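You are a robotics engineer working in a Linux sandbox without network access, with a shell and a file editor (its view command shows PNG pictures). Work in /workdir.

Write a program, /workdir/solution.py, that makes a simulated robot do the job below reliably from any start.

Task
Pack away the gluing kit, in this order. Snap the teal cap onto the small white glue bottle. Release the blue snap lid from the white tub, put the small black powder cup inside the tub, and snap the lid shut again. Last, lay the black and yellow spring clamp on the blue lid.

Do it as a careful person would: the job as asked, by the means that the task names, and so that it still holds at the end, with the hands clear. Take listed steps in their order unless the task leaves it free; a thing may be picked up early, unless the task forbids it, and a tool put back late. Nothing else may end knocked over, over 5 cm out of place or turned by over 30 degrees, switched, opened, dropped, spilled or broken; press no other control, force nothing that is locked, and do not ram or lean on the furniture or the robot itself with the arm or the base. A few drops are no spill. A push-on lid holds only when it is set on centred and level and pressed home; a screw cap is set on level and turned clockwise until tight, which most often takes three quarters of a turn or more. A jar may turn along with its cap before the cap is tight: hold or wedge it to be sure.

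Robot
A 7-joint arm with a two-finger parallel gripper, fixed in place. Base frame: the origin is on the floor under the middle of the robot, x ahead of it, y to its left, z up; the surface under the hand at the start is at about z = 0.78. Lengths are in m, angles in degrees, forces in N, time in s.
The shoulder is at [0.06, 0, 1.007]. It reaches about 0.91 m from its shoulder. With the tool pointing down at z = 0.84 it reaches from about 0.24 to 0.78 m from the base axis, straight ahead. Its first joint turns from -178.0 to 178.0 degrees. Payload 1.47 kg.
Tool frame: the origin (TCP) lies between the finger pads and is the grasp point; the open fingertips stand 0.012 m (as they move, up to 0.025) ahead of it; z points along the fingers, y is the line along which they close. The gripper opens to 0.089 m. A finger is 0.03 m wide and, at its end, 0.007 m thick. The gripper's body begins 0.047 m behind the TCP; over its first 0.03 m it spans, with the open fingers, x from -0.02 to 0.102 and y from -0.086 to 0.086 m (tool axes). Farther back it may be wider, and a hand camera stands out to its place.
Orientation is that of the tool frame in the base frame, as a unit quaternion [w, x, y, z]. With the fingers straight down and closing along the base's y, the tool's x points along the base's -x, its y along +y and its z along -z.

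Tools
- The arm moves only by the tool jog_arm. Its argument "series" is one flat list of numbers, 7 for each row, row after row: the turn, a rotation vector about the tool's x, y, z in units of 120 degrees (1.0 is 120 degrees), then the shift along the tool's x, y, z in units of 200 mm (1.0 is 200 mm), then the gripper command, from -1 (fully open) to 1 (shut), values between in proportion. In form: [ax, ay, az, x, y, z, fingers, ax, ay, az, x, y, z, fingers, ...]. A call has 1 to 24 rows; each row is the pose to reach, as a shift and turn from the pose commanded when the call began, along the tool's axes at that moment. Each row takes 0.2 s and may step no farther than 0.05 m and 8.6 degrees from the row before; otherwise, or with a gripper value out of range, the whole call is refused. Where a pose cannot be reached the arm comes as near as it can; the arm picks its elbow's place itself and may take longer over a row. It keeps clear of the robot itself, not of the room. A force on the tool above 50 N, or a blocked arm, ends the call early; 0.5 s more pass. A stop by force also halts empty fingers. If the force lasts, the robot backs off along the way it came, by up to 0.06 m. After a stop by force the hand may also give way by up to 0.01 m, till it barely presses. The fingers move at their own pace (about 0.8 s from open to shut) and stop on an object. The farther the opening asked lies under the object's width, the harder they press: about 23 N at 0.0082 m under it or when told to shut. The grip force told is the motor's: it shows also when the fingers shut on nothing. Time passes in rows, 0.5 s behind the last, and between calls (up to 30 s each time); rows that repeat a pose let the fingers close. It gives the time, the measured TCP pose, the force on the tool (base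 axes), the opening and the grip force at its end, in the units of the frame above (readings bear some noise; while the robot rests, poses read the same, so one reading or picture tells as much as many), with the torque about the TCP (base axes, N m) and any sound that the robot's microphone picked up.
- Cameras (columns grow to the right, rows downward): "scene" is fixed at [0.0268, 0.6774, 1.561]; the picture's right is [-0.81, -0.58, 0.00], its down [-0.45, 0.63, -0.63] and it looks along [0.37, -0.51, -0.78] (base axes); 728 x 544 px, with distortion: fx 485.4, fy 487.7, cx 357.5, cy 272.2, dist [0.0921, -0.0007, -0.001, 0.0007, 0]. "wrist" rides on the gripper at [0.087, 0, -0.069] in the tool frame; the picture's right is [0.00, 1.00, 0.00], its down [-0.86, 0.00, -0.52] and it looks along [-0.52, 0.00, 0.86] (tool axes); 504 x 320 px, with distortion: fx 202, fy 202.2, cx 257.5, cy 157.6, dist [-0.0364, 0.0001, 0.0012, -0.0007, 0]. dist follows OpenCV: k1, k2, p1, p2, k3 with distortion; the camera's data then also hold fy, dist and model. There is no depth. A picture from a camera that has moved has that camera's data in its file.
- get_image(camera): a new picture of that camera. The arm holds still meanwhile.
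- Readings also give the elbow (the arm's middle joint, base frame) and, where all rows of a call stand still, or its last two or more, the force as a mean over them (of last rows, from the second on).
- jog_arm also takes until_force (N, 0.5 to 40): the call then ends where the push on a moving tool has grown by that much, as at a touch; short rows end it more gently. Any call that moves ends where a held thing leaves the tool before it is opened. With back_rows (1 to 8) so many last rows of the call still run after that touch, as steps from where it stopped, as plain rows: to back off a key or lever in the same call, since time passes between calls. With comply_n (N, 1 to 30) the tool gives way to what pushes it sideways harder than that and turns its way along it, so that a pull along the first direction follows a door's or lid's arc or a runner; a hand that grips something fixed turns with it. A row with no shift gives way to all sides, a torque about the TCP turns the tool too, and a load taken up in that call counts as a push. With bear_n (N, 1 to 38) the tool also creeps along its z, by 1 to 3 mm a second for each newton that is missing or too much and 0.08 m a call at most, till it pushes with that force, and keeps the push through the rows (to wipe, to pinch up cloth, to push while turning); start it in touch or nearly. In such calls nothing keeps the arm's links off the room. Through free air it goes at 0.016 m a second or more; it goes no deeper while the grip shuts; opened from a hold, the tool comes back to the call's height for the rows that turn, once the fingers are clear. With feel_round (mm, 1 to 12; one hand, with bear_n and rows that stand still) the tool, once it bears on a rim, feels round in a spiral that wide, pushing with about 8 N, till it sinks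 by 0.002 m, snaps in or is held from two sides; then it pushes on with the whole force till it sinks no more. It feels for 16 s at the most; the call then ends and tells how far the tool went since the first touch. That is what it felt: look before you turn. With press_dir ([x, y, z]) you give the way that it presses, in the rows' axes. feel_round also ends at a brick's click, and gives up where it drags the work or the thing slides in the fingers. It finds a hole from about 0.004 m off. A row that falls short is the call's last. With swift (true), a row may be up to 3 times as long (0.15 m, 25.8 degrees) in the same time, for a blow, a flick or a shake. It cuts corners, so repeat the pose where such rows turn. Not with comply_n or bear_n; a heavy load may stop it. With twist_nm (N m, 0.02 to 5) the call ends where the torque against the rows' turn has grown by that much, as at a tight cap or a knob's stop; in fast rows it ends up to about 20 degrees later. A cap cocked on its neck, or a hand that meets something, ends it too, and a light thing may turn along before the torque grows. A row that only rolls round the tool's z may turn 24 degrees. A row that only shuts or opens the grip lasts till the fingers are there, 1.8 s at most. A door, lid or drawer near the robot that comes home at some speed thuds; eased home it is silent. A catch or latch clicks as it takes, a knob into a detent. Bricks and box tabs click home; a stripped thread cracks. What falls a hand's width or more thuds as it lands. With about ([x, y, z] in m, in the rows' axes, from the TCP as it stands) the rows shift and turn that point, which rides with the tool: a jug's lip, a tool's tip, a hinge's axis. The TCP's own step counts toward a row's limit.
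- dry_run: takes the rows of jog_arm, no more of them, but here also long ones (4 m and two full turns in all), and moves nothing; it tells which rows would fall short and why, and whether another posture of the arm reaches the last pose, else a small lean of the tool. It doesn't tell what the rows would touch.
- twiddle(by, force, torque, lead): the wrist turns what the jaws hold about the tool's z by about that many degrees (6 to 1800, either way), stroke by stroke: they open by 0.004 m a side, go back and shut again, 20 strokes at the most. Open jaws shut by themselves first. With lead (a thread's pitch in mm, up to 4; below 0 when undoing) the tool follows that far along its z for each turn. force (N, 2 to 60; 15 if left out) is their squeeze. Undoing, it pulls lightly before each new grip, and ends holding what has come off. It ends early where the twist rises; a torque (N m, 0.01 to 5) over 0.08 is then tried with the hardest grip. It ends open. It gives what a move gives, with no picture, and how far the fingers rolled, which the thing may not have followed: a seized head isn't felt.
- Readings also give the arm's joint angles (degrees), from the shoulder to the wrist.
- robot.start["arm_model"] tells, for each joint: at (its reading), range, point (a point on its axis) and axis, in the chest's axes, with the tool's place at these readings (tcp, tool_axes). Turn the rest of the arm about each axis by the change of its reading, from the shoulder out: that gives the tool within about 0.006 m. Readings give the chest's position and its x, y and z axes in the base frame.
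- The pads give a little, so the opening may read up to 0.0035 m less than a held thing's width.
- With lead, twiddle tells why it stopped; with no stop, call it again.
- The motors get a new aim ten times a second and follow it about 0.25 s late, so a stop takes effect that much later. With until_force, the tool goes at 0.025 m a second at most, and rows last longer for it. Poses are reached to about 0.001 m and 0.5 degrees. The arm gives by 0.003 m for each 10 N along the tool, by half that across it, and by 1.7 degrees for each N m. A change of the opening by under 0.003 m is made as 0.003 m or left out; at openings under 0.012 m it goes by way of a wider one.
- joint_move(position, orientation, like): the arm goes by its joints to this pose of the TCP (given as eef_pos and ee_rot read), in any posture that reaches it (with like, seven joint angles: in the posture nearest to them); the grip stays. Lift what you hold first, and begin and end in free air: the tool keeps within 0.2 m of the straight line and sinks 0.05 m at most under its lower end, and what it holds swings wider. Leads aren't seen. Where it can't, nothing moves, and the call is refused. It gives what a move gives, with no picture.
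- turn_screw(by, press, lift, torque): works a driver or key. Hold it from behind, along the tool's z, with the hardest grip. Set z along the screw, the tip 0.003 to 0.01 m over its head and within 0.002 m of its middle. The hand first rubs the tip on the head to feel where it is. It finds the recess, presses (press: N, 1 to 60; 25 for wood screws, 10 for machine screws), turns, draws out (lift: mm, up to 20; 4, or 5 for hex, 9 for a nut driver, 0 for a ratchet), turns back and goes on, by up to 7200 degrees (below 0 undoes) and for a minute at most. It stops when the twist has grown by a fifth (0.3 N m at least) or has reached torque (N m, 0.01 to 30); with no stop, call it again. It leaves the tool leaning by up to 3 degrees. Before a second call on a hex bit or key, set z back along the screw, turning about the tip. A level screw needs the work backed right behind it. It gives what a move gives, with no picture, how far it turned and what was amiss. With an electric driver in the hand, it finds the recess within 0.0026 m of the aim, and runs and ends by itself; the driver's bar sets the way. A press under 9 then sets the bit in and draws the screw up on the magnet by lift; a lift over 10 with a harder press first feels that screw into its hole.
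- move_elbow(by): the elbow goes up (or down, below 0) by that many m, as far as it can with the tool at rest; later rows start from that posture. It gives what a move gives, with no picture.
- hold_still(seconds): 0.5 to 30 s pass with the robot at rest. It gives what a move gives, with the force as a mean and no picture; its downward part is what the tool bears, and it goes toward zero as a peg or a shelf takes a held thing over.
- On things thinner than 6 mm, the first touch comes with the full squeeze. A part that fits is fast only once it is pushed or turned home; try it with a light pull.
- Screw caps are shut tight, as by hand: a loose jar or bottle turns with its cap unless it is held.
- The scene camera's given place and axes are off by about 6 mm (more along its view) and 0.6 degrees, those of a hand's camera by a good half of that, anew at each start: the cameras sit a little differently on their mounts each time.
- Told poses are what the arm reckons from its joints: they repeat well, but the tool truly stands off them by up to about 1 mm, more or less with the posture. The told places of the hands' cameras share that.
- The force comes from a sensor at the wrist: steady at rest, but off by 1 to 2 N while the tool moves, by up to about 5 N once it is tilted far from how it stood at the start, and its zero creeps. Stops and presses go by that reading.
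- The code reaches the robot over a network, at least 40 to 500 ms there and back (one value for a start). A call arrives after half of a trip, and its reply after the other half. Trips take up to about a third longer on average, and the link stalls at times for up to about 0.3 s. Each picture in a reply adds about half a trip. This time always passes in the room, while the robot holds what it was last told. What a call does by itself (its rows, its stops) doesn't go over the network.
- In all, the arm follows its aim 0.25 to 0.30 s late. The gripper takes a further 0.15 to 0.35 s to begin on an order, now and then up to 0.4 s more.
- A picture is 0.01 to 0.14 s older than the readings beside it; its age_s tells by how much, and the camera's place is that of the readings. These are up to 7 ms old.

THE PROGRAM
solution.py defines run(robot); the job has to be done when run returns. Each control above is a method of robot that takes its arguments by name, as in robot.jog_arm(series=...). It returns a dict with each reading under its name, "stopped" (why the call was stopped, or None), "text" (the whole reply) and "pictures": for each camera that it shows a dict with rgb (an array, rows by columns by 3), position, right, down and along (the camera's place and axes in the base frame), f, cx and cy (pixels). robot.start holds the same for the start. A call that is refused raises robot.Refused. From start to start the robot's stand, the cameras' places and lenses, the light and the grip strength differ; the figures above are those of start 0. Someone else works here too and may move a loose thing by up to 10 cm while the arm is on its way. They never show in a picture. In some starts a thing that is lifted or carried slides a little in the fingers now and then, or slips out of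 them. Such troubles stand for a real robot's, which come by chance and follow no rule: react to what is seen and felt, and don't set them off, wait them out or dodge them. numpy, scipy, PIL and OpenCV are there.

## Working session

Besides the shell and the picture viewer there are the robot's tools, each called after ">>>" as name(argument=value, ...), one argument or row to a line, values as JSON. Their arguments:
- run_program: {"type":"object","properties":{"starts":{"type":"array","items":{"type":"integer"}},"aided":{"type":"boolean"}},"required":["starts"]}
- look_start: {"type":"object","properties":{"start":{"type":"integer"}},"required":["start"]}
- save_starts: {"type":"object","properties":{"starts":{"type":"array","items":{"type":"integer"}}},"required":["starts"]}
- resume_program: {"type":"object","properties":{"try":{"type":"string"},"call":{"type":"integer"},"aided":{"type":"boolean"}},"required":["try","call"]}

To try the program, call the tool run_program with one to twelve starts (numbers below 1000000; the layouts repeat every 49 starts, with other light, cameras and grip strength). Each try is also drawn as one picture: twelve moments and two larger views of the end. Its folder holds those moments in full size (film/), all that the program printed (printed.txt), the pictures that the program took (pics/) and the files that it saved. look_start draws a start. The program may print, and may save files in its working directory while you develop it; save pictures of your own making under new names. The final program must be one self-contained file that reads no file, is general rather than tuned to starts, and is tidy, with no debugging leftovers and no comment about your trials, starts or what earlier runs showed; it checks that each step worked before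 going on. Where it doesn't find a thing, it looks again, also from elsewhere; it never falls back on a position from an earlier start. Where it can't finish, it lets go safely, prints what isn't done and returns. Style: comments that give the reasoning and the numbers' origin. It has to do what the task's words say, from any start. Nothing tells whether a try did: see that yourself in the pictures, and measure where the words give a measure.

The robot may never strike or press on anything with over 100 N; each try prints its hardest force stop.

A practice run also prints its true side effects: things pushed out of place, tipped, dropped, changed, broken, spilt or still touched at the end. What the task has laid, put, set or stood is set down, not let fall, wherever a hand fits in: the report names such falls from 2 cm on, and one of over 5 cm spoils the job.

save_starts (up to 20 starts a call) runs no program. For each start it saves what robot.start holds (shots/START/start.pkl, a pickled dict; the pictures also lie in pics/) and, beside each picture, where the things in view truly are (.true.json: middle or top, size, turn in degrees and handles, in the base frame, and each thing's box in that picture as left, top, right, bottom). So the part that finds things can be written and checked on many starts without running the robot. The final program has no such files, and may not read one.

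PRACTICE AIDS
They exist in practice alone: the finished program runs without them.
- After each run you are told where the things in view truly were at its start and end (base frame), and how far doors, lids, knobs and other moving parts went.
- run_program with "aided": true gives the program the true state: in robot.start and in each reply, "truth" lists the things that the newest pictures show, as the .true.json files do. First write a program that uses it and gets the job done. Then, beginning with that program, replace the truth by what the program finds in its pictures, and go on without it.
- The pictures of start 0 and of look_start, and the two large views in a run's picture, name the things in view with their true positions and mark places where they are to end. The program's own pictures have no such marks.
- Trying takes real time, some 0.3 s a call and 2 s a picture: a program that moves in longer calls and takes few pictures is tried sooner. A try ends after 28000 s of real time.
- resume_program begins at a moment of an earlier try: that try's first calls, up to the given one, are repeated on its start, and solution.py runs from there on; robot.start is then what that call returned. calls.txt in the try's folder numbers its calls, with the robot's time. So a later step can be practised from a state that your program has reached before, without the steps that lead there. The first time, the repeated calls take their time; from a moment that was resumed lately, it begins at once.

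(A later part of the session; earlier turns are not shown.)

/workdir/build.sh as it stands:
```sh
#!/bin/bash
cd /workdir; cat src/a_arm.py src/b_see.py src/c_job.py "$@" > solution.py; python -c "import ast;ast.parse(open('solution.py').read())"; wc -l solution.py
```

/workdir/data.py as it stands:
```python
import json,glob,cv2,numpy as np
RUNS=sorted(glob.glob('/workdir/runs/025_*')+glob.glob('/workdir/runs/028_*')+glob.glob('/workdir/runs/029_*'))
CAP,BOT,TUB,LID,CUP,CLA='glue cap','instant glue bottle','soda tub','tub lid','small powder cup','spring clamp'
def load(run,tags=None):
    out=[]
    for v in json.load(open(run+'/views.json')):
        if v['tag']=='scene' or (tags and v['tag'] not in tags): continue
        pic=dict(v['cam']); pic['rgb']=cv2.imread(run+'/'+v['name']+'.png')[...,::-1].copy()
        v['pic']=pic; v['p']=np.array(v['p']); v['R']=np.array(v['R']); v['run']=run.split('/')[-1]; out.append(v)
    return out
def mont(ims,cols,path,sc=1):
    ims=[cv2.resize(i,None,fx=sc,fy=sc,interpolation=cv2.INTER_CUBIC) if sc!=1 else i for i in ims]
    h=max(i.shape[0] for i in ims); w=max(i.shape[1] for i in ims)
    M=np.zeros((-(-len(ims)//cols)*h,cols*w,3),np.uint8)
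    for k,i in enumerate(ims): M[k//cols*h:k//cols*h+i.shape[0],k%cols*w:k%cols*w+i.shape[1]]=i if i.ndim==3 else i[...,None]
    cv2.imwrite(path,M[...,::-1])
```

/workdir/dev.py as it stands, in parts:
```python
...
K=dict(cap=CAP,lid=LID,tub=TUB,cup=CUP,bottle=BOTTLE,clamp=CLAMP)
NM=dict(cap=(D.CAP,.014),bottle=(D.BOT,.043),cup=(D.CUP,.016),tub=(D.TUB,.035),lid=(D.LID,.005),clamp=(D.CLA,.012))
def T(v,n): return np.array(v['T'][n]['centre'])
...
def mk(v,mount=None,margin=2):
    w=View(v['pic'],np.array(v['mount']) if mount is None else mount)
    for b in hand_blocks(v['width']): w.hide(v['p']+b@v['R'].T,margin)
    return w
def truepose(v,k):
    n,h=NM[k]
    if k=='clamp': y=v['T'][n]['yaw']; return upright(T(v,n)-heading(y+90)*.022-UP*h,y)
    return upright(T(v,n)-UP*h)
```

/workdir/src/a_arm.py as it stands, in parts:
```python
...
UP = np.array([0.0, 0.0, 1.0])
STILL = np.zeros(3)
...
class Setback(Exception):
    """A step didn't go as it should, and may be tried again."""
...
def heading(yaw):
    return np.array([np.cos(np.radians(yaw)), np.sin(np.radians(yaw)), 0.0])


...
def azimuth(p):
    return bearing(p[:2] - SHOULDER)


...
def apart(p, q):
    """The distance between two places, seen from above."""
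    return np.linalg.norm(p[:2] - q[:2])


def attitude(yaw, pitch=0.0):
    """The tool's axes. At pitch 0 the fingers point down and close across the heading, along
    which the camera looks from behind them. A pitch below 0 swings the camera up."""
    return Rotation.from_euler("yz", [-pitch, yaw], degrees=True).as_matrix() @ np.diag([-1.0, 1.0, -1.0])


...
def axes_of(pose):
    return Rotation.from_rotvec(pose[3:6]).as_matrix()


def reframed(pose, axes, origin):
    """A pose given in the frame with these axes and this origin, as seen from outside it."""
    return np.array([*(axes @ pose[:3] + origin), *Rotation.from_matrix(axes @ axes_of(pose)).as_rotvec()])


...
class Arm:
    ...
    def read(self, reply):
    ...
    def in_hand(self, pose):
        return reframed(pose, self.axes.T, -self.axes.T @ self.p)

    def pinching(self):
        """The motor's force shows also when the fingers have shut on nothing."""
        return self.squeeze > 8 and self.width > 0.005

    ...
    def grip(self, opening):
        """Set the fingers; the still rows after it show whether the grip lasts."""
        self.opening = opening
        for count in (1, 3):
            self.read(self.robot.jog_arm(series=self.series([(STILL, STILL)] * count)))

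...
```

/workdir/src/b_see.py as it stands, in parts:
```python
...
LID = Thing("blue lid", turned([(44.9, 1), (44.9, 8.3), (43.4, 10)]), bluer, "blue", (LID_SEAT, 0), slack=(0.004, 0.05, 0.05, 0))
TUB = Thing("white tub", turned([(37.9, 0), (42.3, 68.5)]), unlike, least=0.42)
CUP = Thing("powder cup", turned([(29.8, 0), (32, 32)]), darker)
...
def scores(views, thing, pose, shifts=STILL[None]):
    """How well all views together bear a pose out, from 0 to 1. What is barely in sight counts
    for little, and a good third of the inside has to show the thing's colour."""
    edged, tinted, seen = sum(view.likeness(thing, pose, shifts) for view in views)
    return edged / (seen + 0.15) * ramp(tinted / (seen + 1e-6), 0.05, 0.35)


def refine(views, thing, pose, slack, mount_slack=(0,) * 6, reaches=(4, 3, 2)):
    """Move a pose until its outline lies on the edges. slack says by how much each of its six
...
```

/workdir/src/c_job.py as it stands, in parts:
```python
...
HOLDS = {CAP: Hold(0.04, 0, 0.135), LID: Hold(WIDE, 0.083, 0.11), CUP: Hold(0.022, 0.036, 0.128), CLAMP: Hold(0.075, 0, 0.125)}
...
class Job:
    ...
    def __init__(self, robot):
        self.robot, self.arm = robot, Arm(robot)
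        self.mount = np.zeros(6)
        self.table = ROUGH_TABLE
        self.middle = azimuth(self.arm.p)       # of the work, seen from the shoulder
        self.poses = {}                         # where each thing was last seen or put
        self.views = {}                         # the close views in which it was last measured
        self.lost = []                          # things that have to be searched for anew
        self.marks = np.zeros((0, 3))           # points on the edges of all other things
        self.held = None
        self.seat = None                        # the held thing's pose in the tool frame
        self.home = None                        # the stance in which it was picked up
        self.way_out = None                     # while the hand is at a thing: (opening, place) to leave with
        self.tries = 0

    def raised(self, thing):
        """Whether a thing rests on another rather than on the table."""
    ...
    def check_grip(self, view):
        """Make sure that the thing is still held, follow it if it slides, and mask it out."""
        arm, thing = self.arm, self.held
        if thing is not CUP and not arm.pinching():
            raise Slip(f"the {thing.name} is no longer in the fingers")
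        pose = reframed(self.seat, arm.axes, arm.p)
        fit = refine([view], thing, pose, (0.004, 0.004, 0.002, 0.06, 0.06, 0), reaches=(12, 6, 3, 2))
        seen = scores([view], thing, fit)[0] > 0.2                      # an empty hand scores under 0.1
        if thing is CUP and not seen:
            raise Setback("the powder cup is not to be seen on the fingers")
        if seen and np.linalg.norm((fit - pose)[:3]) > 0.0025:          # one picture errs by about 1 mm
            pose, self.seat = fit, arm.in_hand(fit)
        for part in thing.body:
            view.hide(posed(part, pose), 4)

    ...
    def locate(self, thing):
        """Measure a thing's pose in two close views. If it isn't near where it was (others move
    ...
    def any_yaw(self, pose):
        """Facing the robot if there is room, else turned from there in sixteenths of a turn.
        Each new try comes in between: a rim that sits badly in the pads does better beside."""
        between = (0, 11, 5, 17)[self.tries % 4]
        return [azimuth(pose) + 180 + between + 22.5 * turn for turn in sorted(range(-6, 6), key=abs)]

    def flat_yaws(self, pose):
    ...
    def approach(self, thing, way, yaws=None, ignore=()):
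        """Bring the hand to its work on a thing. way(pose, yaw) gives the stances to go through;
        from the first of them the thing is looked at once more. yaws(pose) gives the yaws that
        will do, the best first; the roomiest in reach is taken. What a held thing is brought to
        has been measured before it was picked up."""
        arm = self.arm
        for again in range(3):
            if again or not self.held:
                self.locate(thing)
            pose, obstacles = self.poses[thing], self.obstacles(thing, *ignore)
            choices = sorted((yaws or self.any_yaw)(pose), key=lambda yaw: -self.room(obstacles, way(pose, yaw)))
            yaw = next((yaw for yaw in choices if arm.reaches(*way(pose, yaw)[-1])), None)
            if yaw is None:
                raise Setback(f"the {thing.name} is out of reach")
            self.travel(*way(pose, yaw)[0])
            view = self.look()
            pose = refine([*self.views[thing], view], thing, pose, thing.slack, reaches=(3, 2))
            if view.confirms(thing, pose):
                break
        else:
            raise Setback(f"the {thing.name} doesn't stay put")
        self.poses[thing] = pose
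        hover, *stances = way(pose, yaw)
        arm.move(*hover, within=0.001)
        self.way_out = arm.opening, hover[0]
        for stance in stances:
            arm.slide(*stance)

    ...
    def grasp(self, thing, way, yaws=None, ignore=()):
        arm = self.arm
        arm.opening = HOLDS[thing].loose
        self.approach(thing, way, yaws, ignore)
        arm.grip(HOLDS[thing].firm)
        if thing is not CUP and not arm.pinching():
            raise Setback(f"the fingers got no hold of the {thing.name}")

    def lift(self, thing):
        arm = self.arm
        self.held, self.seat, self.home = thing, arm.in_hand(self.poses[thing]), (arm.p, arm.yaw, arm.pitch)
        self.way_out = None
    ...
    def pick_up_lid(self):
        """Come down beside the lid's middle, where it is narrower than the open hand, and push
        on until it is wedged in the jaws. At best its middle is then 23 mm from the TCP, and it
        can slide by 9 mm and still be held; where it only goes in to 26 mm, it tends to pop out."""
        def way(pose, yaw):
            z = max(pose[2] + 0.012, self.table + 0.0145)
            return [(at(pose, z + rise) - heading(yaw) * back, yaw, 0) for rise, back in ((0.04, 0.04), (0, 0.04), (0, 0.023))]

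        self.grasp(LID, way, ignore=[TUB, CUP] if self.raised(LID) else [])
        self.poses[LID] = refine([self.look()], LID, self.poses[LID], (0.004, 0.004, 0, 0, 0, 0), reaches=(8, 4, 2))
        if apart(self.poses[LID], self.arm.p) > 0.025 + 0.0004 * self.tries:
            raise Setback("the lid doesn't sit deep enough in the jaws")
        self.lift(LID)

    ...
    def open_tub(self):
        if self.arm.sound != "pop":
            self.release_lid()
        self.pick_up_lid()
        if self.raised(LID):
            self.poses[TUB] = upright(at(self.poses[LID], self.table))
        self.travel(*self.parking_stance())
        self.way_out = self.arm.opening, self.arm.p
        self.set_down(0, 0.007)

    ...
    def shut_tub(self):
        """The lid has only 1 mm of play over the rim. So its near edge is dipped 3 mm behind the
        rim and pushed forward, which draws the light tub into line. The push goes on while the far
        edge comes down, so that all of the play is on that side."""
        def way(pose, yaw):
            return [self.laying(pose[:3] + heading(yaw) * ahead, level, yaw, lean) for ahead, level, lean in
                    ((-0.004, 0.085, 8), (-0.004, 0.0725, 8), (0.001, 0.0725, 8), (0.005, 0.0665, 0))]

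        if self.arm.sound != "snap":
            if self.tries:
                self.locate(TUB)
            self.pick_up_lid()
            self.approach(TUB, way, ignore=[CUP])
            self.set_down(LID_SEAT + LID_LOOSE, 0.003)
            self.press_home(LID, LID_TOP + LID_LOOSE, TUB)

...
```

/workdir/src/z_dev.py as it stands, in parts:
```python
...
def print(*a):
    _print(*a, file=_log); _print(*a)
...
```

View /tmp/m1.png

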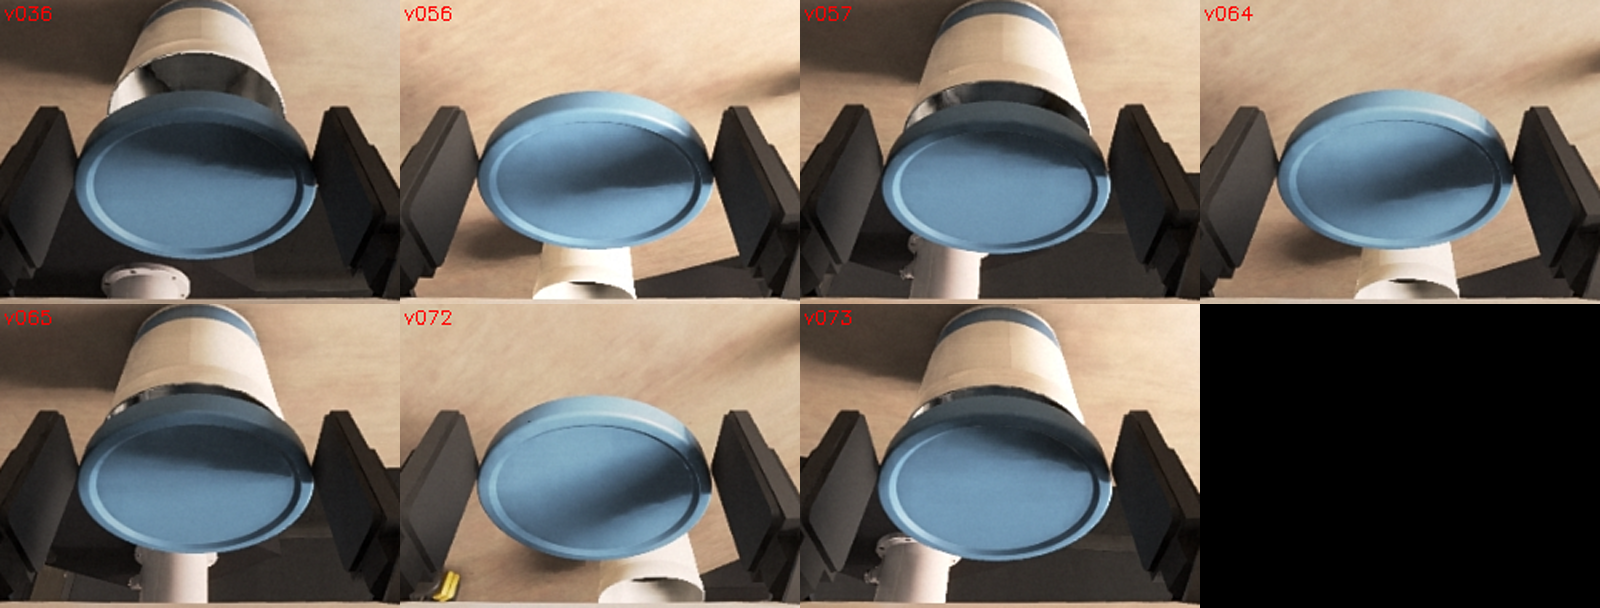

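```bash
cd /workdir && cat > t21.py <<'EOF'
from dev import *
import sys
def old(view,thing,pose,R): return refine([view], thing, pose, (0.004, 0.004, 0.002, 0.06, 0.06, 0), reaches=(12, 6, 3, 2))
def new(view,thing,pose,R):
    shifts=np.mgrid[-10:11,:1,-4:5].reshape(3,-1).T*.001@R.T
    sc=scores([view],thing,pose,shifts)-.008*np.linalg.norm(shifts*[1,1,2],axis=1)*1e3
    return refine([view], thing, pose+[*shifts[sc.argmax()],0,0,0], (0.003, 0.003, 0.0015, 0.04, 0.04, 0), reaches=(3, 2))
def new2(view,thing,pose,R):
    c=[refine([view], thing, pose+[*(R[:,0]*d),0,0,0], (0.003, 0.003, 0.0015, 0.04, 0.04, 0), reaches=(3,2, 2)) for d in (0,-.003,-.006,-.009,.003)]
    return max(c,key=lambda p:scores([view],thing,p)[0])
E=[]
for run in sorted(glob.glob('/workdir/runs/0[34]*')):
    if not glob.glob(run+'/views.json') or int(run.split('/')[-1][:3])<39: continue
    for v in load(run):
        if v['held']=='blue lid' and v['pitch']>4:
            R=v['R']; w=mk(v); loc=R.T@(T(v,D.LID)-v['p'])+[0,0,.005]
            out=[]
            for f in (old,new,new2):
              for x0 in (-.024,loc[0]+.006):
                seat=np.array([x0,0,.0153,*Rotation.from_matrix(attitude(0,0).T).as_rotvec()])
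                pose=reframed(seat,R,v['p']); fit=f(w,LID,pose,R)
                s=reframed(fit,R.T,-R.T@v['p']); ax=axes_of(fit)[:,2]
                out.append((*((s[:3]-loc)*1e3)[[0,2]],np.degrees(np.arccos(ax[2]))-v['T'][D.LID]['tilt'],scores([w],LID,fit)[0]))
            E.append(out)
            print(v['run'],v['name'],'x %.1f'%(loc[0]*1e3),' | '.join('%5.1f %4.1f %4.1f %.2f'%o for o in out))
E=np.array(E); print(np.sqrt((E[...,:3]**2).mean(0)).round(2)); print(abs(E[...,:3]).max(0).round(1))
EOF
python t21.py
```

```text
039_start13 v060 x -25.6   1.1 -0.1  0.3 0.73 |   1.0 -0.0  0.4 0.73 |   0.8  0.1  0.5 0.74 |   1.0 -0.1  0.4 0.73 |   0.9  0.0  0.4 0.74 |   1.0 -0.0  0.4 0.74
039_start13 v066 x -23.9   0.6 -0.4 -0.8 0.71 |   0.8 -0.5 -0.9 0.71 |   0.6 -0.4 -0.8 0.71 |   0.7 -0.5 -0.8 0.71 |   0.7 -0.4 -0.8 0.71 |   1.2 -0.5 -0.7 0.72
039_start13 v072 x -23.4   0.3  0.1 -0.7 0.75 |   0.2  0.1 -0.6 0.74 |   0.3  0.1 -0.6 0.75 |   0.3  0.1 -0.7 0.75 |   0.2  0.1 -0.6 0.75 |   0.3  0.1 -0.7 0.75
039_start13 v078 x -26.1   0.3 -0.5 -0.7 0.76 |   0.3 -0.5 -0.7 0.76 |   0.3 -0.5 -0.7 0.76 |   0.3 -0.5 -0.6 0.76 |   0.3 -0.5 -0.7 0.76 |   0.4 -0.6 -0.7 0.76
039_start13 v084 x -24.9   1.3 -1.0 -1.1 0.74 |   1.5 -1.1 -1.2 0.74 |   1.3 -0.9 -1.1 0.74 |   1.5 -1.0 -1.1 0.74 |   1.3 -0.9 -1.1 0.74 |   1.5 -1.1 -1.1 0.74
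039_start13 v090 x -27.0   1.1 -0.6 -0.3 0.72 |   1.1 -0.7 -0.4 0.71 |   1.2 -0.7 -0.4 0.72 |   1.1 -0.7 -0.4 0.72 |   1.6 -0.9 -0.2 0.73 |   1.5 -0.9 -0.3 0.72
039_start13 v096 x -24.0   0.1 -0.3  0.0 0.77 |   0.2 -0.4 -0.0 0.77 |   0.2 -0.4  0.0 0.77 |   0.1 -0.3  0.0 0.77 |   0.2 -0.3  0.0 0.77 |   0.2 -0.3 -0.0 0.77
039_start15 v055 x -25.1   1.6 -0.7 -0.5 0.75 |   2.9 -1.3 -0.5 0.65 |   1.6 -0.7 -0.5 0.75 |   1.7 -0.8 -0.6 0.75 |   1.6 -0.7 -0.5 0.75 |   1.6 -0.7 -0.5 0.75
039_start6 v047 x -23.5   0.5  0.3 -0.2 0.73 |   0.7  0.2 -0.3 0.73 |   0.4  0.4 -0.1 0.73 |   0.4  0.4 -0.1 0.73 |   0.6  0.3 -0.3 0.73 |   0.6  0.3 -0.3 0.73
042_start10 v057 x -24.0   0.9  0.0  0.5 0.74 |   1.0 -0.1  0.5 0.74 |   0.9  0.0  0.6 0.74 |   0.8  0.1  0.6 0.74 |   1.0 -0.0  0.5 0.73 |   0.9 -0.1  0.4 0.75
042_start11 v047 x -29.6   0.8 -1.1 -0.7 0.75 |   0.8 -1.0 -0.6 0.75 |   0.7 -1.0 -0.6 0.74 |   0.7 -1.0 -0.6 0.75 |   0.4 -0.9 -0.6 0.75 |   0.7 -1.0 -0.6 0.75
042_start13 v055 x -23.3   0.0  0.6 -0.2 0.72 |   0.1  0.5 -0.3 0.72 |   0.0  0.6 -0.2 0.72 |   0.0  0.6 -0.3 0.72 |   0.1  0.5 -0.3 0.72 |   0.1  0.5 -0.3 0.72
042_start20 v056 x -24.4   0.7  0.4  0.9 0.71 |   0.9  0.3  0.9 0.71 |   1.2 -0.0  0.3 0.71 |   0.8  0.4  0.8 0.71 |   1.0  0.1  0.4 0.72 |   0.9  0.1  0.3 0.72
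042_start21 v047 x -23.6   1.1 -0.3  0.3 0.69 |   1.3 -0.4  0.1 0.70 |   1.2 -0.4  0.2 0.69 |   1.1 -0.3  0.2 0.69 |   1.2 -0.4  0.2 0.69 |   0.8 -0.5 -0.6 0.73
042_start22 v056 x -24.2   0.9 -0.3 -0.5 0.79 |   1.0 -0.3 -0.6 0.79 |   0.9 -0.2 -0.5 0.79 |   0.9 -0.2 -0.5 0.79 |   0.9 -0.2 -0.5 0.79 |   1.0 -0.3 -0.6 0.79
042_start23 v057 x -30.2   9.2 -2.3  2.9 0.61 |   9.0 -2.2  3.0 0.62 |   0.8 -0.2 -0.2 0.74 |   0.7 -0.2 -0.2 0.74 |   0.9 -0.3 -0.3 0.74 |   1.0 -0.4 -0.3 0.74
042_start23 v065 x -24.3   4.1 -0.4  2.3 0.66 |   5.5 -1.5  1.5 0.60 |   1.1 -0.1  0.4 0.75 |   3.1  0.4  3.0 0.65 |   0.8 -0.1  0.2 0.76 |   1.2 -0.2  0.3 0.75
042_start23 v073 x -26.5   5.0 -0.6  1.8 0.64 |   5.2 -0.8  1.7 0.64 |   1.1  0.3  0.3 0.78 |   1.1  0.3  0.3 0.78 |   1.0  0.3  0.3 0.78 |   1.1  0.3  0.3 0.78
042_start24 v057 x -24.2  -0.1  0.2 -0.5 0.76 |   0.7 -0.2 -0.6 0.72 |  -0.1  0.2 -0.5 0.77 |   0.1  0.1 -0.6 0.76 |  -0.1  0.1 -0.5 0.77 |  -0.0  0.1 -0.6 0.77
042_start25 v047 x -24.2   1.6  0.3  0.5 0.69 |   1.8  0.2  0.4 0.69 |   1.7  0.2  0.4 0.69 |   1.6  0.3  0.5 0.69 |   1.8  0.1  0.4 0.69 |   0.6  0.3 -0.3 0.70
042_start26 v063 x -24.4   0.7  0.6  1.2 0.72 |   1.0  0.4  0.9 0.71 |   0.9  0.5  1.1 0.72 |   0.8  0.5  1.0 0.72 |   1.0  0.3  0.9 0.72 |   0.9  0.1  0.2 0.73
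042_start27 v057 x -24.6   2.3  0.1  0.4 0.67 |   2.5  0.0  0.3 0.67 |   2.3  0.2  0.4 0.67 |   2.3  0.2  0.4 0.67 |   2.3  0.2  0.3 0.67 |   2.1  0.4  0.5 0.67
042_start7 v047 x -24.8   0.7 -0.9  0.4 0.74 |   0.7 -0.9  0.5 0.74 |   0.7 -0.9  0.4 0.74 |   0.7 -0.9  0.4 0.74 |   0.6 -0.9  0.5 0.74 |   0.7 -0.9  0.4 0.74
[[2.53 0.7  1.03]
 [2.71 0.79 0.96]
 [1.02 0.49 0.53]
 [1.18 0.51 0.84]
 [1.06 0.47 0.52]
 [1.   0.51 0.5 ]]
[[9.2 2.3 2.9]
 [9.  2.2 3. ]
 [2.3 1.  1.1]
 [3.1 1.  3. ]
 [2.3 0.9 1.1]
 [2.1 1.1 1.1]]
```

```bash
cd /workdir && for t in "teal cap" "powder cup" "spring clamp"; do for f in runs/042_*/log.txt runs/039_*/log.txt; do echo -n "${f:5:11} "; grep -E "check_grip $t|touch the $t" $f | sed -E 's/.*(seat|off)/\1/; s/  */ /g' | head -4 | tr '\n' '|'; echo; done; done
```

```text
042_start10 seat [ 0.5 0.2 37.3] pitch -0.0 err [-0.1 -0.3 0.8] tilt 0|seat [ 0.5 0.2 37.3] pitch -0.0 err [ 0.7 -0.3 0.4] tilt 1|off 0.6 mm|
042_start11 seat [-0.9 0.5 37.7] pitch -0.1 err [-0.4 -1. 0.7] tilt 1|seat [-0.9 0.5 37.7] pitch -0.1 err [-0.2 -1.2 1. ] tilt 1|off 0.4 mm|
042_start13 seat [-0.4 0.1 38.1] pitch -0.5 err [0.2 0.2 0.1] tilt 1|seat [-0.4 0.1 38.1] pitch -0.5 err [-0.1 -0.4 0.4] tilt 0|off 0.4 mm|
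042_start20 seat [ 0.4 0.5 38. ] pitch -0.1 err [-0.2 -0.3 0.3] tilt 2|seat [ 0.4 0.5 38. ] pitch -0.1 err [-0.2 0.7 -0.1] tilt 2|off 0.2 mm|
042_start21 seat [ 0.4 0.9 38.4] pitch 0.0 err [-0.1 -1.4 0.9] tilt 1|seat [ 0.4 0.9 38.4] pitch 0.0 err [ 0.3 -1.6 0.6] tilt 0|off 0.6 mm|
042_start22 seat [ 0.6 0.9 38.2] pitch 0.1 err [-0.9 -1. 0.2] tilt 2|seat [ 0.6 0.9 38.2] pitch 0.1 err [ 0. -0.5 0.9] tilt 2|off 0.3 mm|
042_start23 seat [ 0.2 -0.6 38. ] pitch 0.0 err [0.7 0.5 0.3] tilt 1|seat [ 0.2 -0.6 38. ] pitch 0.0 err [0.9 1. 0.8] tilt 0|off 0.3 mm|
042_start24 seat [-0.4 -0.5 38. ] pitch -0.2 err [-0.2 0. 0.2] tilt 1|seat [-0.4 -0.5 38. ] pitch -0.2 err [-0.2 0.9 0.1] tilt 2|off 0.5 mm|
042_start25 seat [-0.9 -0.1 40.8] pitch 0.9 err [-1.4 -0.5 -1.6] tilt 0|seat [-0.9 -0.1 40.8] pitch 0.9 err [-1. -0.5 -1.7] tilt 1|off -1.7 mm|
042_start26 seat [ 0.2 -0.2 37.4] pitch 0.3 err [ 0.4 0.3 -0.2] tilt 0|seat [ 0.2 -0.2 37.4] pitch 0.3 err [ 0.4 -0. 0.1] tilt 0|off 0.2 mm|
042_start27 seat [-0.1 0.8 38.4] pitch 0.1 err [ 0.8 -0.3 0.3] tilt 3|seat [-0.1 0.8 38.4] pitch 0.1 err [ 0.3 -0.5 0.4] tilt 2|off 0.3 mm|
042_start7/ seat [ 0.3 -0.4 38.3] pitch 0.1 err [-0.3 0. 0.9] tilt 1|seat [ 0.3 -0.4 38.3] pitch 0.1 err [0.7 0.3 0.1] tilt 0|off 0.4 mm|
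039_start11 seat [-18.2 -0.6 19.8] pitch -91.8 err [ 0.1 12.8 13.6] tilt 92|seat [-18.1 0.8 20. ] pitch -91.7 err [-0.5 13.9 12.7] tilt 91|seat [-18.1 0.3 20. ] pitch -91.8 err [-17. -5.2 12.9] tilt 91|seat [-17.6 -0.2 20.3] pitch -91.7 err [-14.5 -3.5 13.1] tilt 91|
039_start13 seat [-0.7 -0.1 38.3] pitch -0.1 err [0.2 0.1 1.1] tilt 0|seat [-2.6 0.1 40.3] pitch 0.9 err [-2. -0.1 -1.2] tilt 0|off -1.7 mm|
039_start15 seat [ 0.3 -0.3 37.8] pitch 0.3 err [0.4 1.4 1.1] tilt 0|seat [ 0.3 -0.3 37.8] pitch 0.3 err [0.6 0.7 1.4] tilt 0|off 0.8 mm|
039_start6/ seat [-0.1 -0.5 37.5] pitch -0.2 err [0.6 0.4 0.6] tilt 1|seat [-0.1 -0.5 37.5] pitch -0.2 err [0.6 1. 0.1] tilt 1|off 0.6 mm|
042_start10 seat [ 0.1 -0.1 44.8] pitch 0.1 err [-0.1 -0.1 -0.6] tilt 1|seat [ 0.1 -0.1 44.8] pitch 0.1 err [ 0.2 -0.2 -0.2] tilt 1|off -1.4 mm|
042_start11 seat [ 0.3 0. 44.3] pitch 0.1 err [ 0.6 -0.4 0. ] tilt 1|seat [ 0.3 0. 44.3] pitch 0.1 err [ 0.4 -0.5 0.1] tilt 1|off -1.1 mm|
042_start13 seat [ 0.6 -0.5 44.1] pitch -0.0 err [-0.4 1.2 -0.2] tilt 0|seat [-1.9 -0.8 44.7] pitch 1.8 err [-2.1 -0.7 -0.5] tilt 1|off -1.5 mm|
042_start20 seat [ 0. -0.5 43.9] pitch 0.0 err [-0.2 0.7 -0.8] tilt 0|seat [ 0. -0.5 43.9] pitch 0.0 err [ 0.2 0.9 -0.2] tilt 0|off -1.1 mm|
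042_start21 seat [-0.3 0.9 44.8] pitch -0.3 err [ 0.2 -1. -0.1] tilt 1|seat [-0.3 0.9 44.8] pitch -0.3 err [ 0.3 -0.6 0.2] tilt 1|off -3.4 mm|
042_start22 seat [ 0.2 0.2 43.8] pitch -0.3 err [0.8 0.2 0.4] tilt 0|seat [ 0.2 0.2 43.8] pitch -0.3 err [ 0.3 -0.2 -0.3] tilt 0|off -1.4 mm|
042_start23 seat [-0.2 0.1 45. ] pitch -0.0 err [ 0.8 -0.2 -1.2] tilt 1|seat [-0.2 0.1 45. ] pitch -0.0 err [ 0.1 -0.1 -0.6] tilt 1|off -1.7 mm|
042_start24 seat [-0.4 -0.3 43.8] pitch 0.1 err [-0. -0.4 -0.4] tilt 0|seat [-0.4 -0.3 43.8] pitch 0.1 err [-0.1 -0.3 -0.6] tilt 0|off -1.3 mm|
042_start25 seat [-0.2 -0.5 44.5] pitch -0.2 err [-0.2 0. -0.1] tilt 1|seat [-0.2 -0.5 44.5] pitch -0.2 err [ 0.2 0.6 -0.6] tilt 0|off -1.2 mm|
042_start26 seat [-0.3 0. 44.8] pitch -0.1 err [-0.3 -0.1 -0.5] tilt 0|seat [-0.3 0. 44.8] pitch -0.1 err [ 0. 0.1 -0.8] tilt 0|off -1.6 mm|
042_start27 seat [-0.4 -1.1 44.5] pitch 0.1 err [-0.1 1.4 0.2] tilt 1|seat [-0.4 -1.1 44.5] pitch 0.1 err [0.1 1.3 0. ] tilt 1|off -1.8 mm|
042_start7/ seat [-0.2 0.1 45. ] pitch -0.2 err [0.2 0.1 0. ] tilt 0|seat [-0.2 0.1 45. ] pitch -0.2 err [0.5 0.2 0.2] tilt 0|off -1.6 mm|
039_start11 
039_start13 seat [ 0.1 -0.2 43.9] pitch -0.1 err [ 0.6 1. -0.2] tilt 1|seat [ 0.1 -0.2 43.9] pitch -0.1 err [-0.5 0.4 -0. ] tilt 0|off -1.2 mm|
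039_start15 seat [ 0.1 -0.2 44.9] pitch 0.4 err [-0. 1.1 0.7] tilt 1|seat [ 0.1 -0.2 44.9] pitch 0.4 err [-0.1 1.3 0.3] tilt 1|off -4.0 mm|
039_start6/ seat [ 0.5 -0.7 44. ] pitch 0.2 err [-0.7 0.4 -0.5] tilt 1|seat [ 0.5 -0.7 44. ] pitch 0.2 err [-0.3 1. -0.4] tilt 1|off -1.7 mm|
042_start10 seat [-20.6 -0.7 26.2] pitch 0.0 err [ 0.3 0.4 -0.6] tilt 2|seat [-24.5 -0.5 27.6] pitch 0.0 err [-3.8 -2.6 -2.3] tilt 2|off -1.5 mm|
042_start11 seat [19.9 -0.1 26.3] pitch 0.5 err [-0.3 -0. 0.1] tilt 2|seat [18.2 -0.2 29.1] pitch 0.4 err [-0.4 -0.3 -2.6] tilt 2|off -2.8 mm|
042_start13 seat [20.8 -0. 29.5] pitch 2.0 err [-1.7 1.5 -3.2] tilt 2|seat [21.6 -2.9 32.8] pitch 1.7 err [-2.6 1.3 -6.5] tilt 5|off -7.2 mm|
042_start20 seat [19.7 0.2 26.2] pitch -0.2 err [-0.8 0.2 -0.1] tilt 2|seat [19.7 0.2 26.2] pitch -0.2 err [-0.6 0.2 -0.9] tilt 1|off -0.3 mm|
042_start21 seat [19.5 -0.6 26.5] pitch -0.3 err [-0.5 -0.4 -0.1] tilt 2|seat [24.4 0.2 29.5] pitch 2.0 err [ 2.4 0. -4.5] tilt 3|seat [24.4 0.2 29.5] pitch 2.0 err [ 0.6 -0.5 -5.2] tilt 4|seat [24.4 0.2 29.5] pitch 2.0 err [-0. -0.1 -4.9] tilt 4|
042_start22 seat [20.5 -0.2 26.6] pitch -0.0 err [-0.3 0.2 0.6] tilt 2|seat [23.1 -2.2 30. ] pitch -1.8 err [-2.4 1.3 -2.5] tilt 3|seat [23.1 -2.2 30. ] pitch -1.8 err [-2. 0.8 -3.1] tilt 4|seat [23.1 -2.2 30. ] pitch -1.8 err [-2. 1.6 -2.6] tilt 4|
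042_start23 seat [19.9 0.1 25.4] pitch 0.3 err [-0. 0.1 -0.5] tilt 2|seat [19.9 0.1 25.4] pitch 0.3 err [-0. -0.4 0.3] tilt 2|off -0.0 mm|
042_start24 seat [19.8 -0.1 25.8] pitch 0.0 err [-0.3 0. -0.3] tilt 1|seat [19.8 -0.1 25.8] pitch 0.0 err [ 0.4 0.1 -1.2] tilt 2|off -0.3 mm|
042_start25 seat [21.4 0.3 29.5] pitch 3.2 err [-0.3 0.3 -4.2] tilt 1|seat [21.4 0.3 29.5] pitch 3.2 err [ 0.4 -0.7 -4.3] tilt 4|off -4.0 mm|
042_start26 seat [20.6 0.2 30.6] pitch 3.4 err [-1. 1.6 -4.6] tilt 2|seat [20.6 0.2 30.6] pitch 3.4 err [ 0.5 0.2 -4.8] tilt 5|off -4.2 mm|
042_start27 seat [19.7 0.1 26.3] pitch -0.1 err [0.4 1.4 0.3] tilt 2|seat [19.7 0.1 26.3] pitch -0.1 err [0.5 0.3 0.1] tilt 1|off -0.2 mm|
042_start7/ seat [20.3 -0.1 26.4] pitch -0.1 err [0.2 1. 1. ] tilt 1|seat [20.3 -0.1 26.4] pitch -0.1 err [0.7 0.1 0.7] tilt 1|off 0.1 mm|
039_start11 
039_start13 
039_start15 seat [21.4 0.2 29.6] pitch 3.4 err [-1.5 1.8 -2.9] tilt 1|seat [21.5 4.2 26.7] pitch 3.5 err [-2. -5.8 -1.7] tilt 7|off 1.1 mm|
039_start6/ seat [19.8 -0.4 26.1] pitch -0.1 err [-0.1 0. -0.5] tilt 1|seat [20.3 1.4 30. ] pitch 2.6 err [ 0.5 -1.6 -4.2] tilt 2|off -4.3 mm|
```

```bash
cd /workdir && cat > t22.py <<'EOF'
from dev import *
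import sys
NAME={'teal cap':'cap','powder cup':'cup','spring clamp':'clamp','blue lid':'lid'}
def fitit(view,thing,pose,R):
    c=[refine([view], thing, pose+[*(R[:,0]*d),0,0,0], (0.003, 0.003, 0.002, 0.04, 0.04, 0), reaches=(4,2, 2)) for d in (0,-.004,-.008,.004,.008)]
    return max(c,key=lambda p:scores([view],thing,p)[0])
from multiprocessing import Pool
def work(run):
    res=[]
    for v in load(run):
        if not v['held']: continue
        k=NAME[v['held']]; thing=K[k]; R=v['R']; w=mk(v); true=truepose(v,k)
        if v['T'][NM[k][0]]['tilt']>3: continue
        row=[]
        for d in ([0,0,0],[0,0,.005],[.005,0,0],[-.005,0,0],[0,0,.01]):
            pose=true+[*(R@-np.array(d)),0,0,0]
            fit=fitit(w,thing,pose,R)
            row.append((scores([w],thing,pose)[0],scores([w],thing,fit)[0],*(R.T@(fit-true)[:3]*1e3)))
        res.append((k,row))
    return res
res=sum(Pool(4).map(work,sorted(glob.glob('/workdir/runs/042*'))),[])
np.set_printoptions(precision=2,suppress=True,linewidth=200)
for k in ('cap','cup','clamp','lid'):
    A=np.array([r for kk,r in res if kk==k]); print(k,len(A))
    for j,n in enumerate(('none','z5','x5','x-5','z10')):
        a=A[:,j]; g=a[:,1]-a[:,0]
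        print('  ',n,'score@seat',np.percentile(a[:,0],[0,50,100]),'fit',np.percentile(a[:,1],[0,50,100]),'gain',np.percentile(g,[0,10,50,90,100]),'err mean',a[:,2:].mean(0),'max',abs(a[:,2:]).max(0))
EOF
nproc; time python t22.py
```

```text
2
cap 24
   none score@seat [0.4  0.73 0.78] fit [0.72 0.78 0.81] gain [-0.01  0.    0.04  0.11  0.34] err mean [-0.59  0.03  0.72] max [1.72 1.42 2.38]
   z5 score@seat [0.01 0.26 0.38] fit [0.68 0.76 0.79] gain [0.39 0.43 0.5  0.58 0.73] err mean [ 1.47  0.02 -2.22] max [2.54 1.29 3.13]
   x5 score@seat [0.03 0.32 0.53] fit [0.71 0.78 0.81] gain [0.24 0.34 0.43 0.54 0.71] err mean [-0.49  0.03  0.61] max [1.69 1.41 2.29]
   x-5 score@seat [0.02 0.25 0.42] fit [0.71 0.78 0.81] gain [0.36 0.44 0.52 0.64 0.72] err mean [-0.49  0.03  0.61] max [1.69 1.41 1.96]
   z10 score@seat [0.05 0.18 0.39] fit [0.48 0.68 0.76] gain [0.14 0.29 0.46 0.59 0.68] err mean [ 5.07 -0.04 -7.18] max [7.54 1.23 9.37]
cup 24
   none score@seat [0.37 0.54 0.76] fit [0.41 0.63 0.75] gain [-0.04 -0.01  0.03  0.14  0.2 ] err mean [ 0.4  -0.32 -0.  ] max [1.85 1.12 1.48]
   z5 score@seat [0.12 0.21 0.31] fit [0.22 0.56 0.75] gain [0.01 0.11 0.41 0.48 0.5 ] err mean [ 1.96  0.06 -1.85] max [5.59 1.25 5.65]
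   x5 score@seat [0.04 0.13 0.22] fit [0.42 0.63 0.75] gain [0.25 0.31 0.49 0.59 0.65] err mean [ 0.25 -0.35  0.1 ] max [1.78 1.43 1.39]
   x-5 score@seat [-0.13  0.01  0.16] fit [0.4  0.63 0.75] gain [0.42 0.48 0.61 0.72 0.77] err mean [ 0.33 -0.36  0.04] max [1.88 1.5  1.53]
   z10 score@seat [0.09 0.17 0.32] fit [0.2  0.32 0.6 ] gain [0.01 0.04 0.14 0.4  0.45] err mean [ 0.34 -0.57 -8.76] max [11.26  2.51 11.46]
clamp 21
   none score@seat [0.11 0.26 0.37] fit [0.23 0.36 0.4 ] gain [-0.03  0.03  0.1   0.19  0.25] err mean [1.63 0.23 1.59] max [8.01 1.51 4.29]
   z5 score@seat [0.02 0.07 0.31] fit [0.07 0.13 0.36] gain [-0.    0.01  0.05  0.14  0.2 ] err mean [ 3.97  0.22 -4.07] max [9.42 1.91 5.81]
   x5 score@seat [0.06 0.17 0.29] fit [0.23 0.33 0.43] gain [0.1  0.12 0.18 0.25 0.31] err mean [0.78 0.28 1.92] max [4.52 1.63 4.16]
   x-5 score@seat [0.09 0.25 0.36] fit [0.23 0.34 0.41] gain [-0.02  0.03  0.09  0.18  0.19] err mean [2.97 0.31 1.5 ] max [9.23 1.56 3.88]
   z10 score@seat [0.   0.06 0.2 ] fit [0.08 0.17 0.42] gain [-0.04  0.05  0.08  0.21  0.25] err mean [ -0.95   0.08 -11.13] max [10.08  2.33 12.13]
lid 26
   none score@seat [0.39 0.68 0.82] fit [0.69 0.77 0.81] gain [-0.01  0.02  0.07  0.22  0.42] err mean [0.07 0.28 0.19] max [6.93 1.15 1.52]
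   z5 score@seat [-0.04  0.15  0.37] fit [0.37 0.68 0.81] gain [0.27 0.29 0.49 0.66 0.71] err mean [ 2.02  0.07 -1.  ] max [7.75 1.13 3.5 ]
   x5 score@seat [0.17 0.32 0.48] fit [0.69 0.77 0.81] gain [0.27 0.29 0.43 0.57 0.62] err mean [0.07 0.2  0.33] max [7.82 1.24 2.48]
   x-5 score@seat [0.23 0.34 0.46] fit [0.64 0.77 0.81] gain [0.21 0.33 0.44 0.5  0.54] err mean [0.62 0.24 0.22] max [1.96 1.15 0.96]
   z10 score@seat [0.1  0.25 0.52] fit [0.23 0.39 0.54] gain [0.02 0.03 0.1  0.21 0.23] err mean [ 3.64  0.63 -8.34] max [ 6.86  2.27 10.15]
real	0m14.160s
user	0m27.069s
sys	0m0.507s
```

```bash
cd /workdir && python - <<'EOF'
p='src/c_job.py'; s=open(p).read()
def rep(a,b):
    global s
    assert s.count(a)==1,(a,s.count(a)); s=s.replace(a,b)
rep('''        fit = refine([view], thing, pose, (0.004, 0.004, 0.002, 0.06, 0.06, 0), reaches=(12, 6, 3, 2))
        seen = scores([view], thing, fit)[0] > 0.2                      # an empty hand scores under 0.1
        if thing is CUP and not seen:
            raise Setback("the powder cup is not to be seen on the fingers")
        if seen and np.linalg.norm((fit - pose)[:3]) > 0.0025:          # one picture errs by about 1 mm
            pose, self.seat = fit, arm.in_hand(fit)
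''','''        slides = [STILL] + [way * far for way in (heading(arm.yaw), -UP) for far in (0.004, 0.008)]
        fits = [refine([view], thing, pose + [*slide, 0, 0, 0], (0.003, 0.003, 0.002, 0.04, 0.04, 0)) for slide in slides]
        score, fit = max(((scores([view], thing, fit)[0], fit) for fit in fits), key=lambda fit: fit[0])
        if thing is CUP and score < 0.2:                        # an empty hand scores under 0.1
            raise Setback("the powder cup is not to be seen on the fingers")
        if score > scores([view], thing, pose)[0] + 0.2:        # a slide of 4 mm costs about 0.4
            pose, self.seat = fit, arm.in_hand(fit)
''')
rep('''        """Facing the robot if there is room, else turned from there in sixteenths of a turn.
        Each new try comes in between: a rim that sits badly in the pads does better beside."""
        between = (0, 11, 5, 17)[self.tries % 4]
        return [azimuth(pose) + 180 + between + 22.5 * turn for turn in sorted(range(-6, 6), key=abs)]
''','''        """Facing the robot if there is room, else turned from there. The lid's rim sits well in
        the pads every sixteenth of a turn and badly in between, so the yaws keep to such steps,
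        and all shift when the lid has sat badly."""
        yaws = np.arange(0, 360, 22.5) + (0, 11, 5, 17)[self.regrips % 4]
        return sorted(yaws, key=lambda yaw: heading(yaw) @ heading(azimuth(pose)))[:12]
''')
rep('''        self.tries = 0

    def raised''','''        self.tries = 0                          # failed tries of the present step
        self.regrips = 0                        # failed grips on the lid

    def raised''')
rep('''        will do, the best first; the roomiest in reach is taken. What a held thing is brought to
        has been measured before it was picked up."""''','''        will do, the best first; the roomiest in reach is taken. What a held thing is brought to
        has been measured before it was picked up, which will do unless there was a setback."""''')
rep("if again or not self.held:","if again or self.tries or not self.held:")
rep('''            if self.tries:
                self.locate(TUB)
            self.pick_up_lid()''','''            self.pick_up_lid()''')
rep('''        arm.grip(HOLDS[thing].firm)
        if thing is not CUP and not arm.pinching():
            raise Setback(f"the fingers got no hold of the {thing.name}")

    def lift(self, thing):
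        arm = self.arm
''','''        arm.grip(HOLDS[thing].firm)

    def lift(self, thing):
        arm = self.arm
        if thing is not CUP and not arm.pinching():
            raise Setback(f"the fingers got no hold of the {thing.name}")
''')
rep('''        if apart(self.poses[LID], self.arm.p) > 0.025 + 0.0004 * self.tries:
            raise''','''        if not self.arm.pinching() or apart(self.poses[LID], self.arm.p) > 0.025 + 0.0004 * self.tries:
            self.regrips += 1
            raise''')
open(p,'w').write(s)
EOF
./build.sh src/z_dev.py
```

```text
1118 solution.py
```

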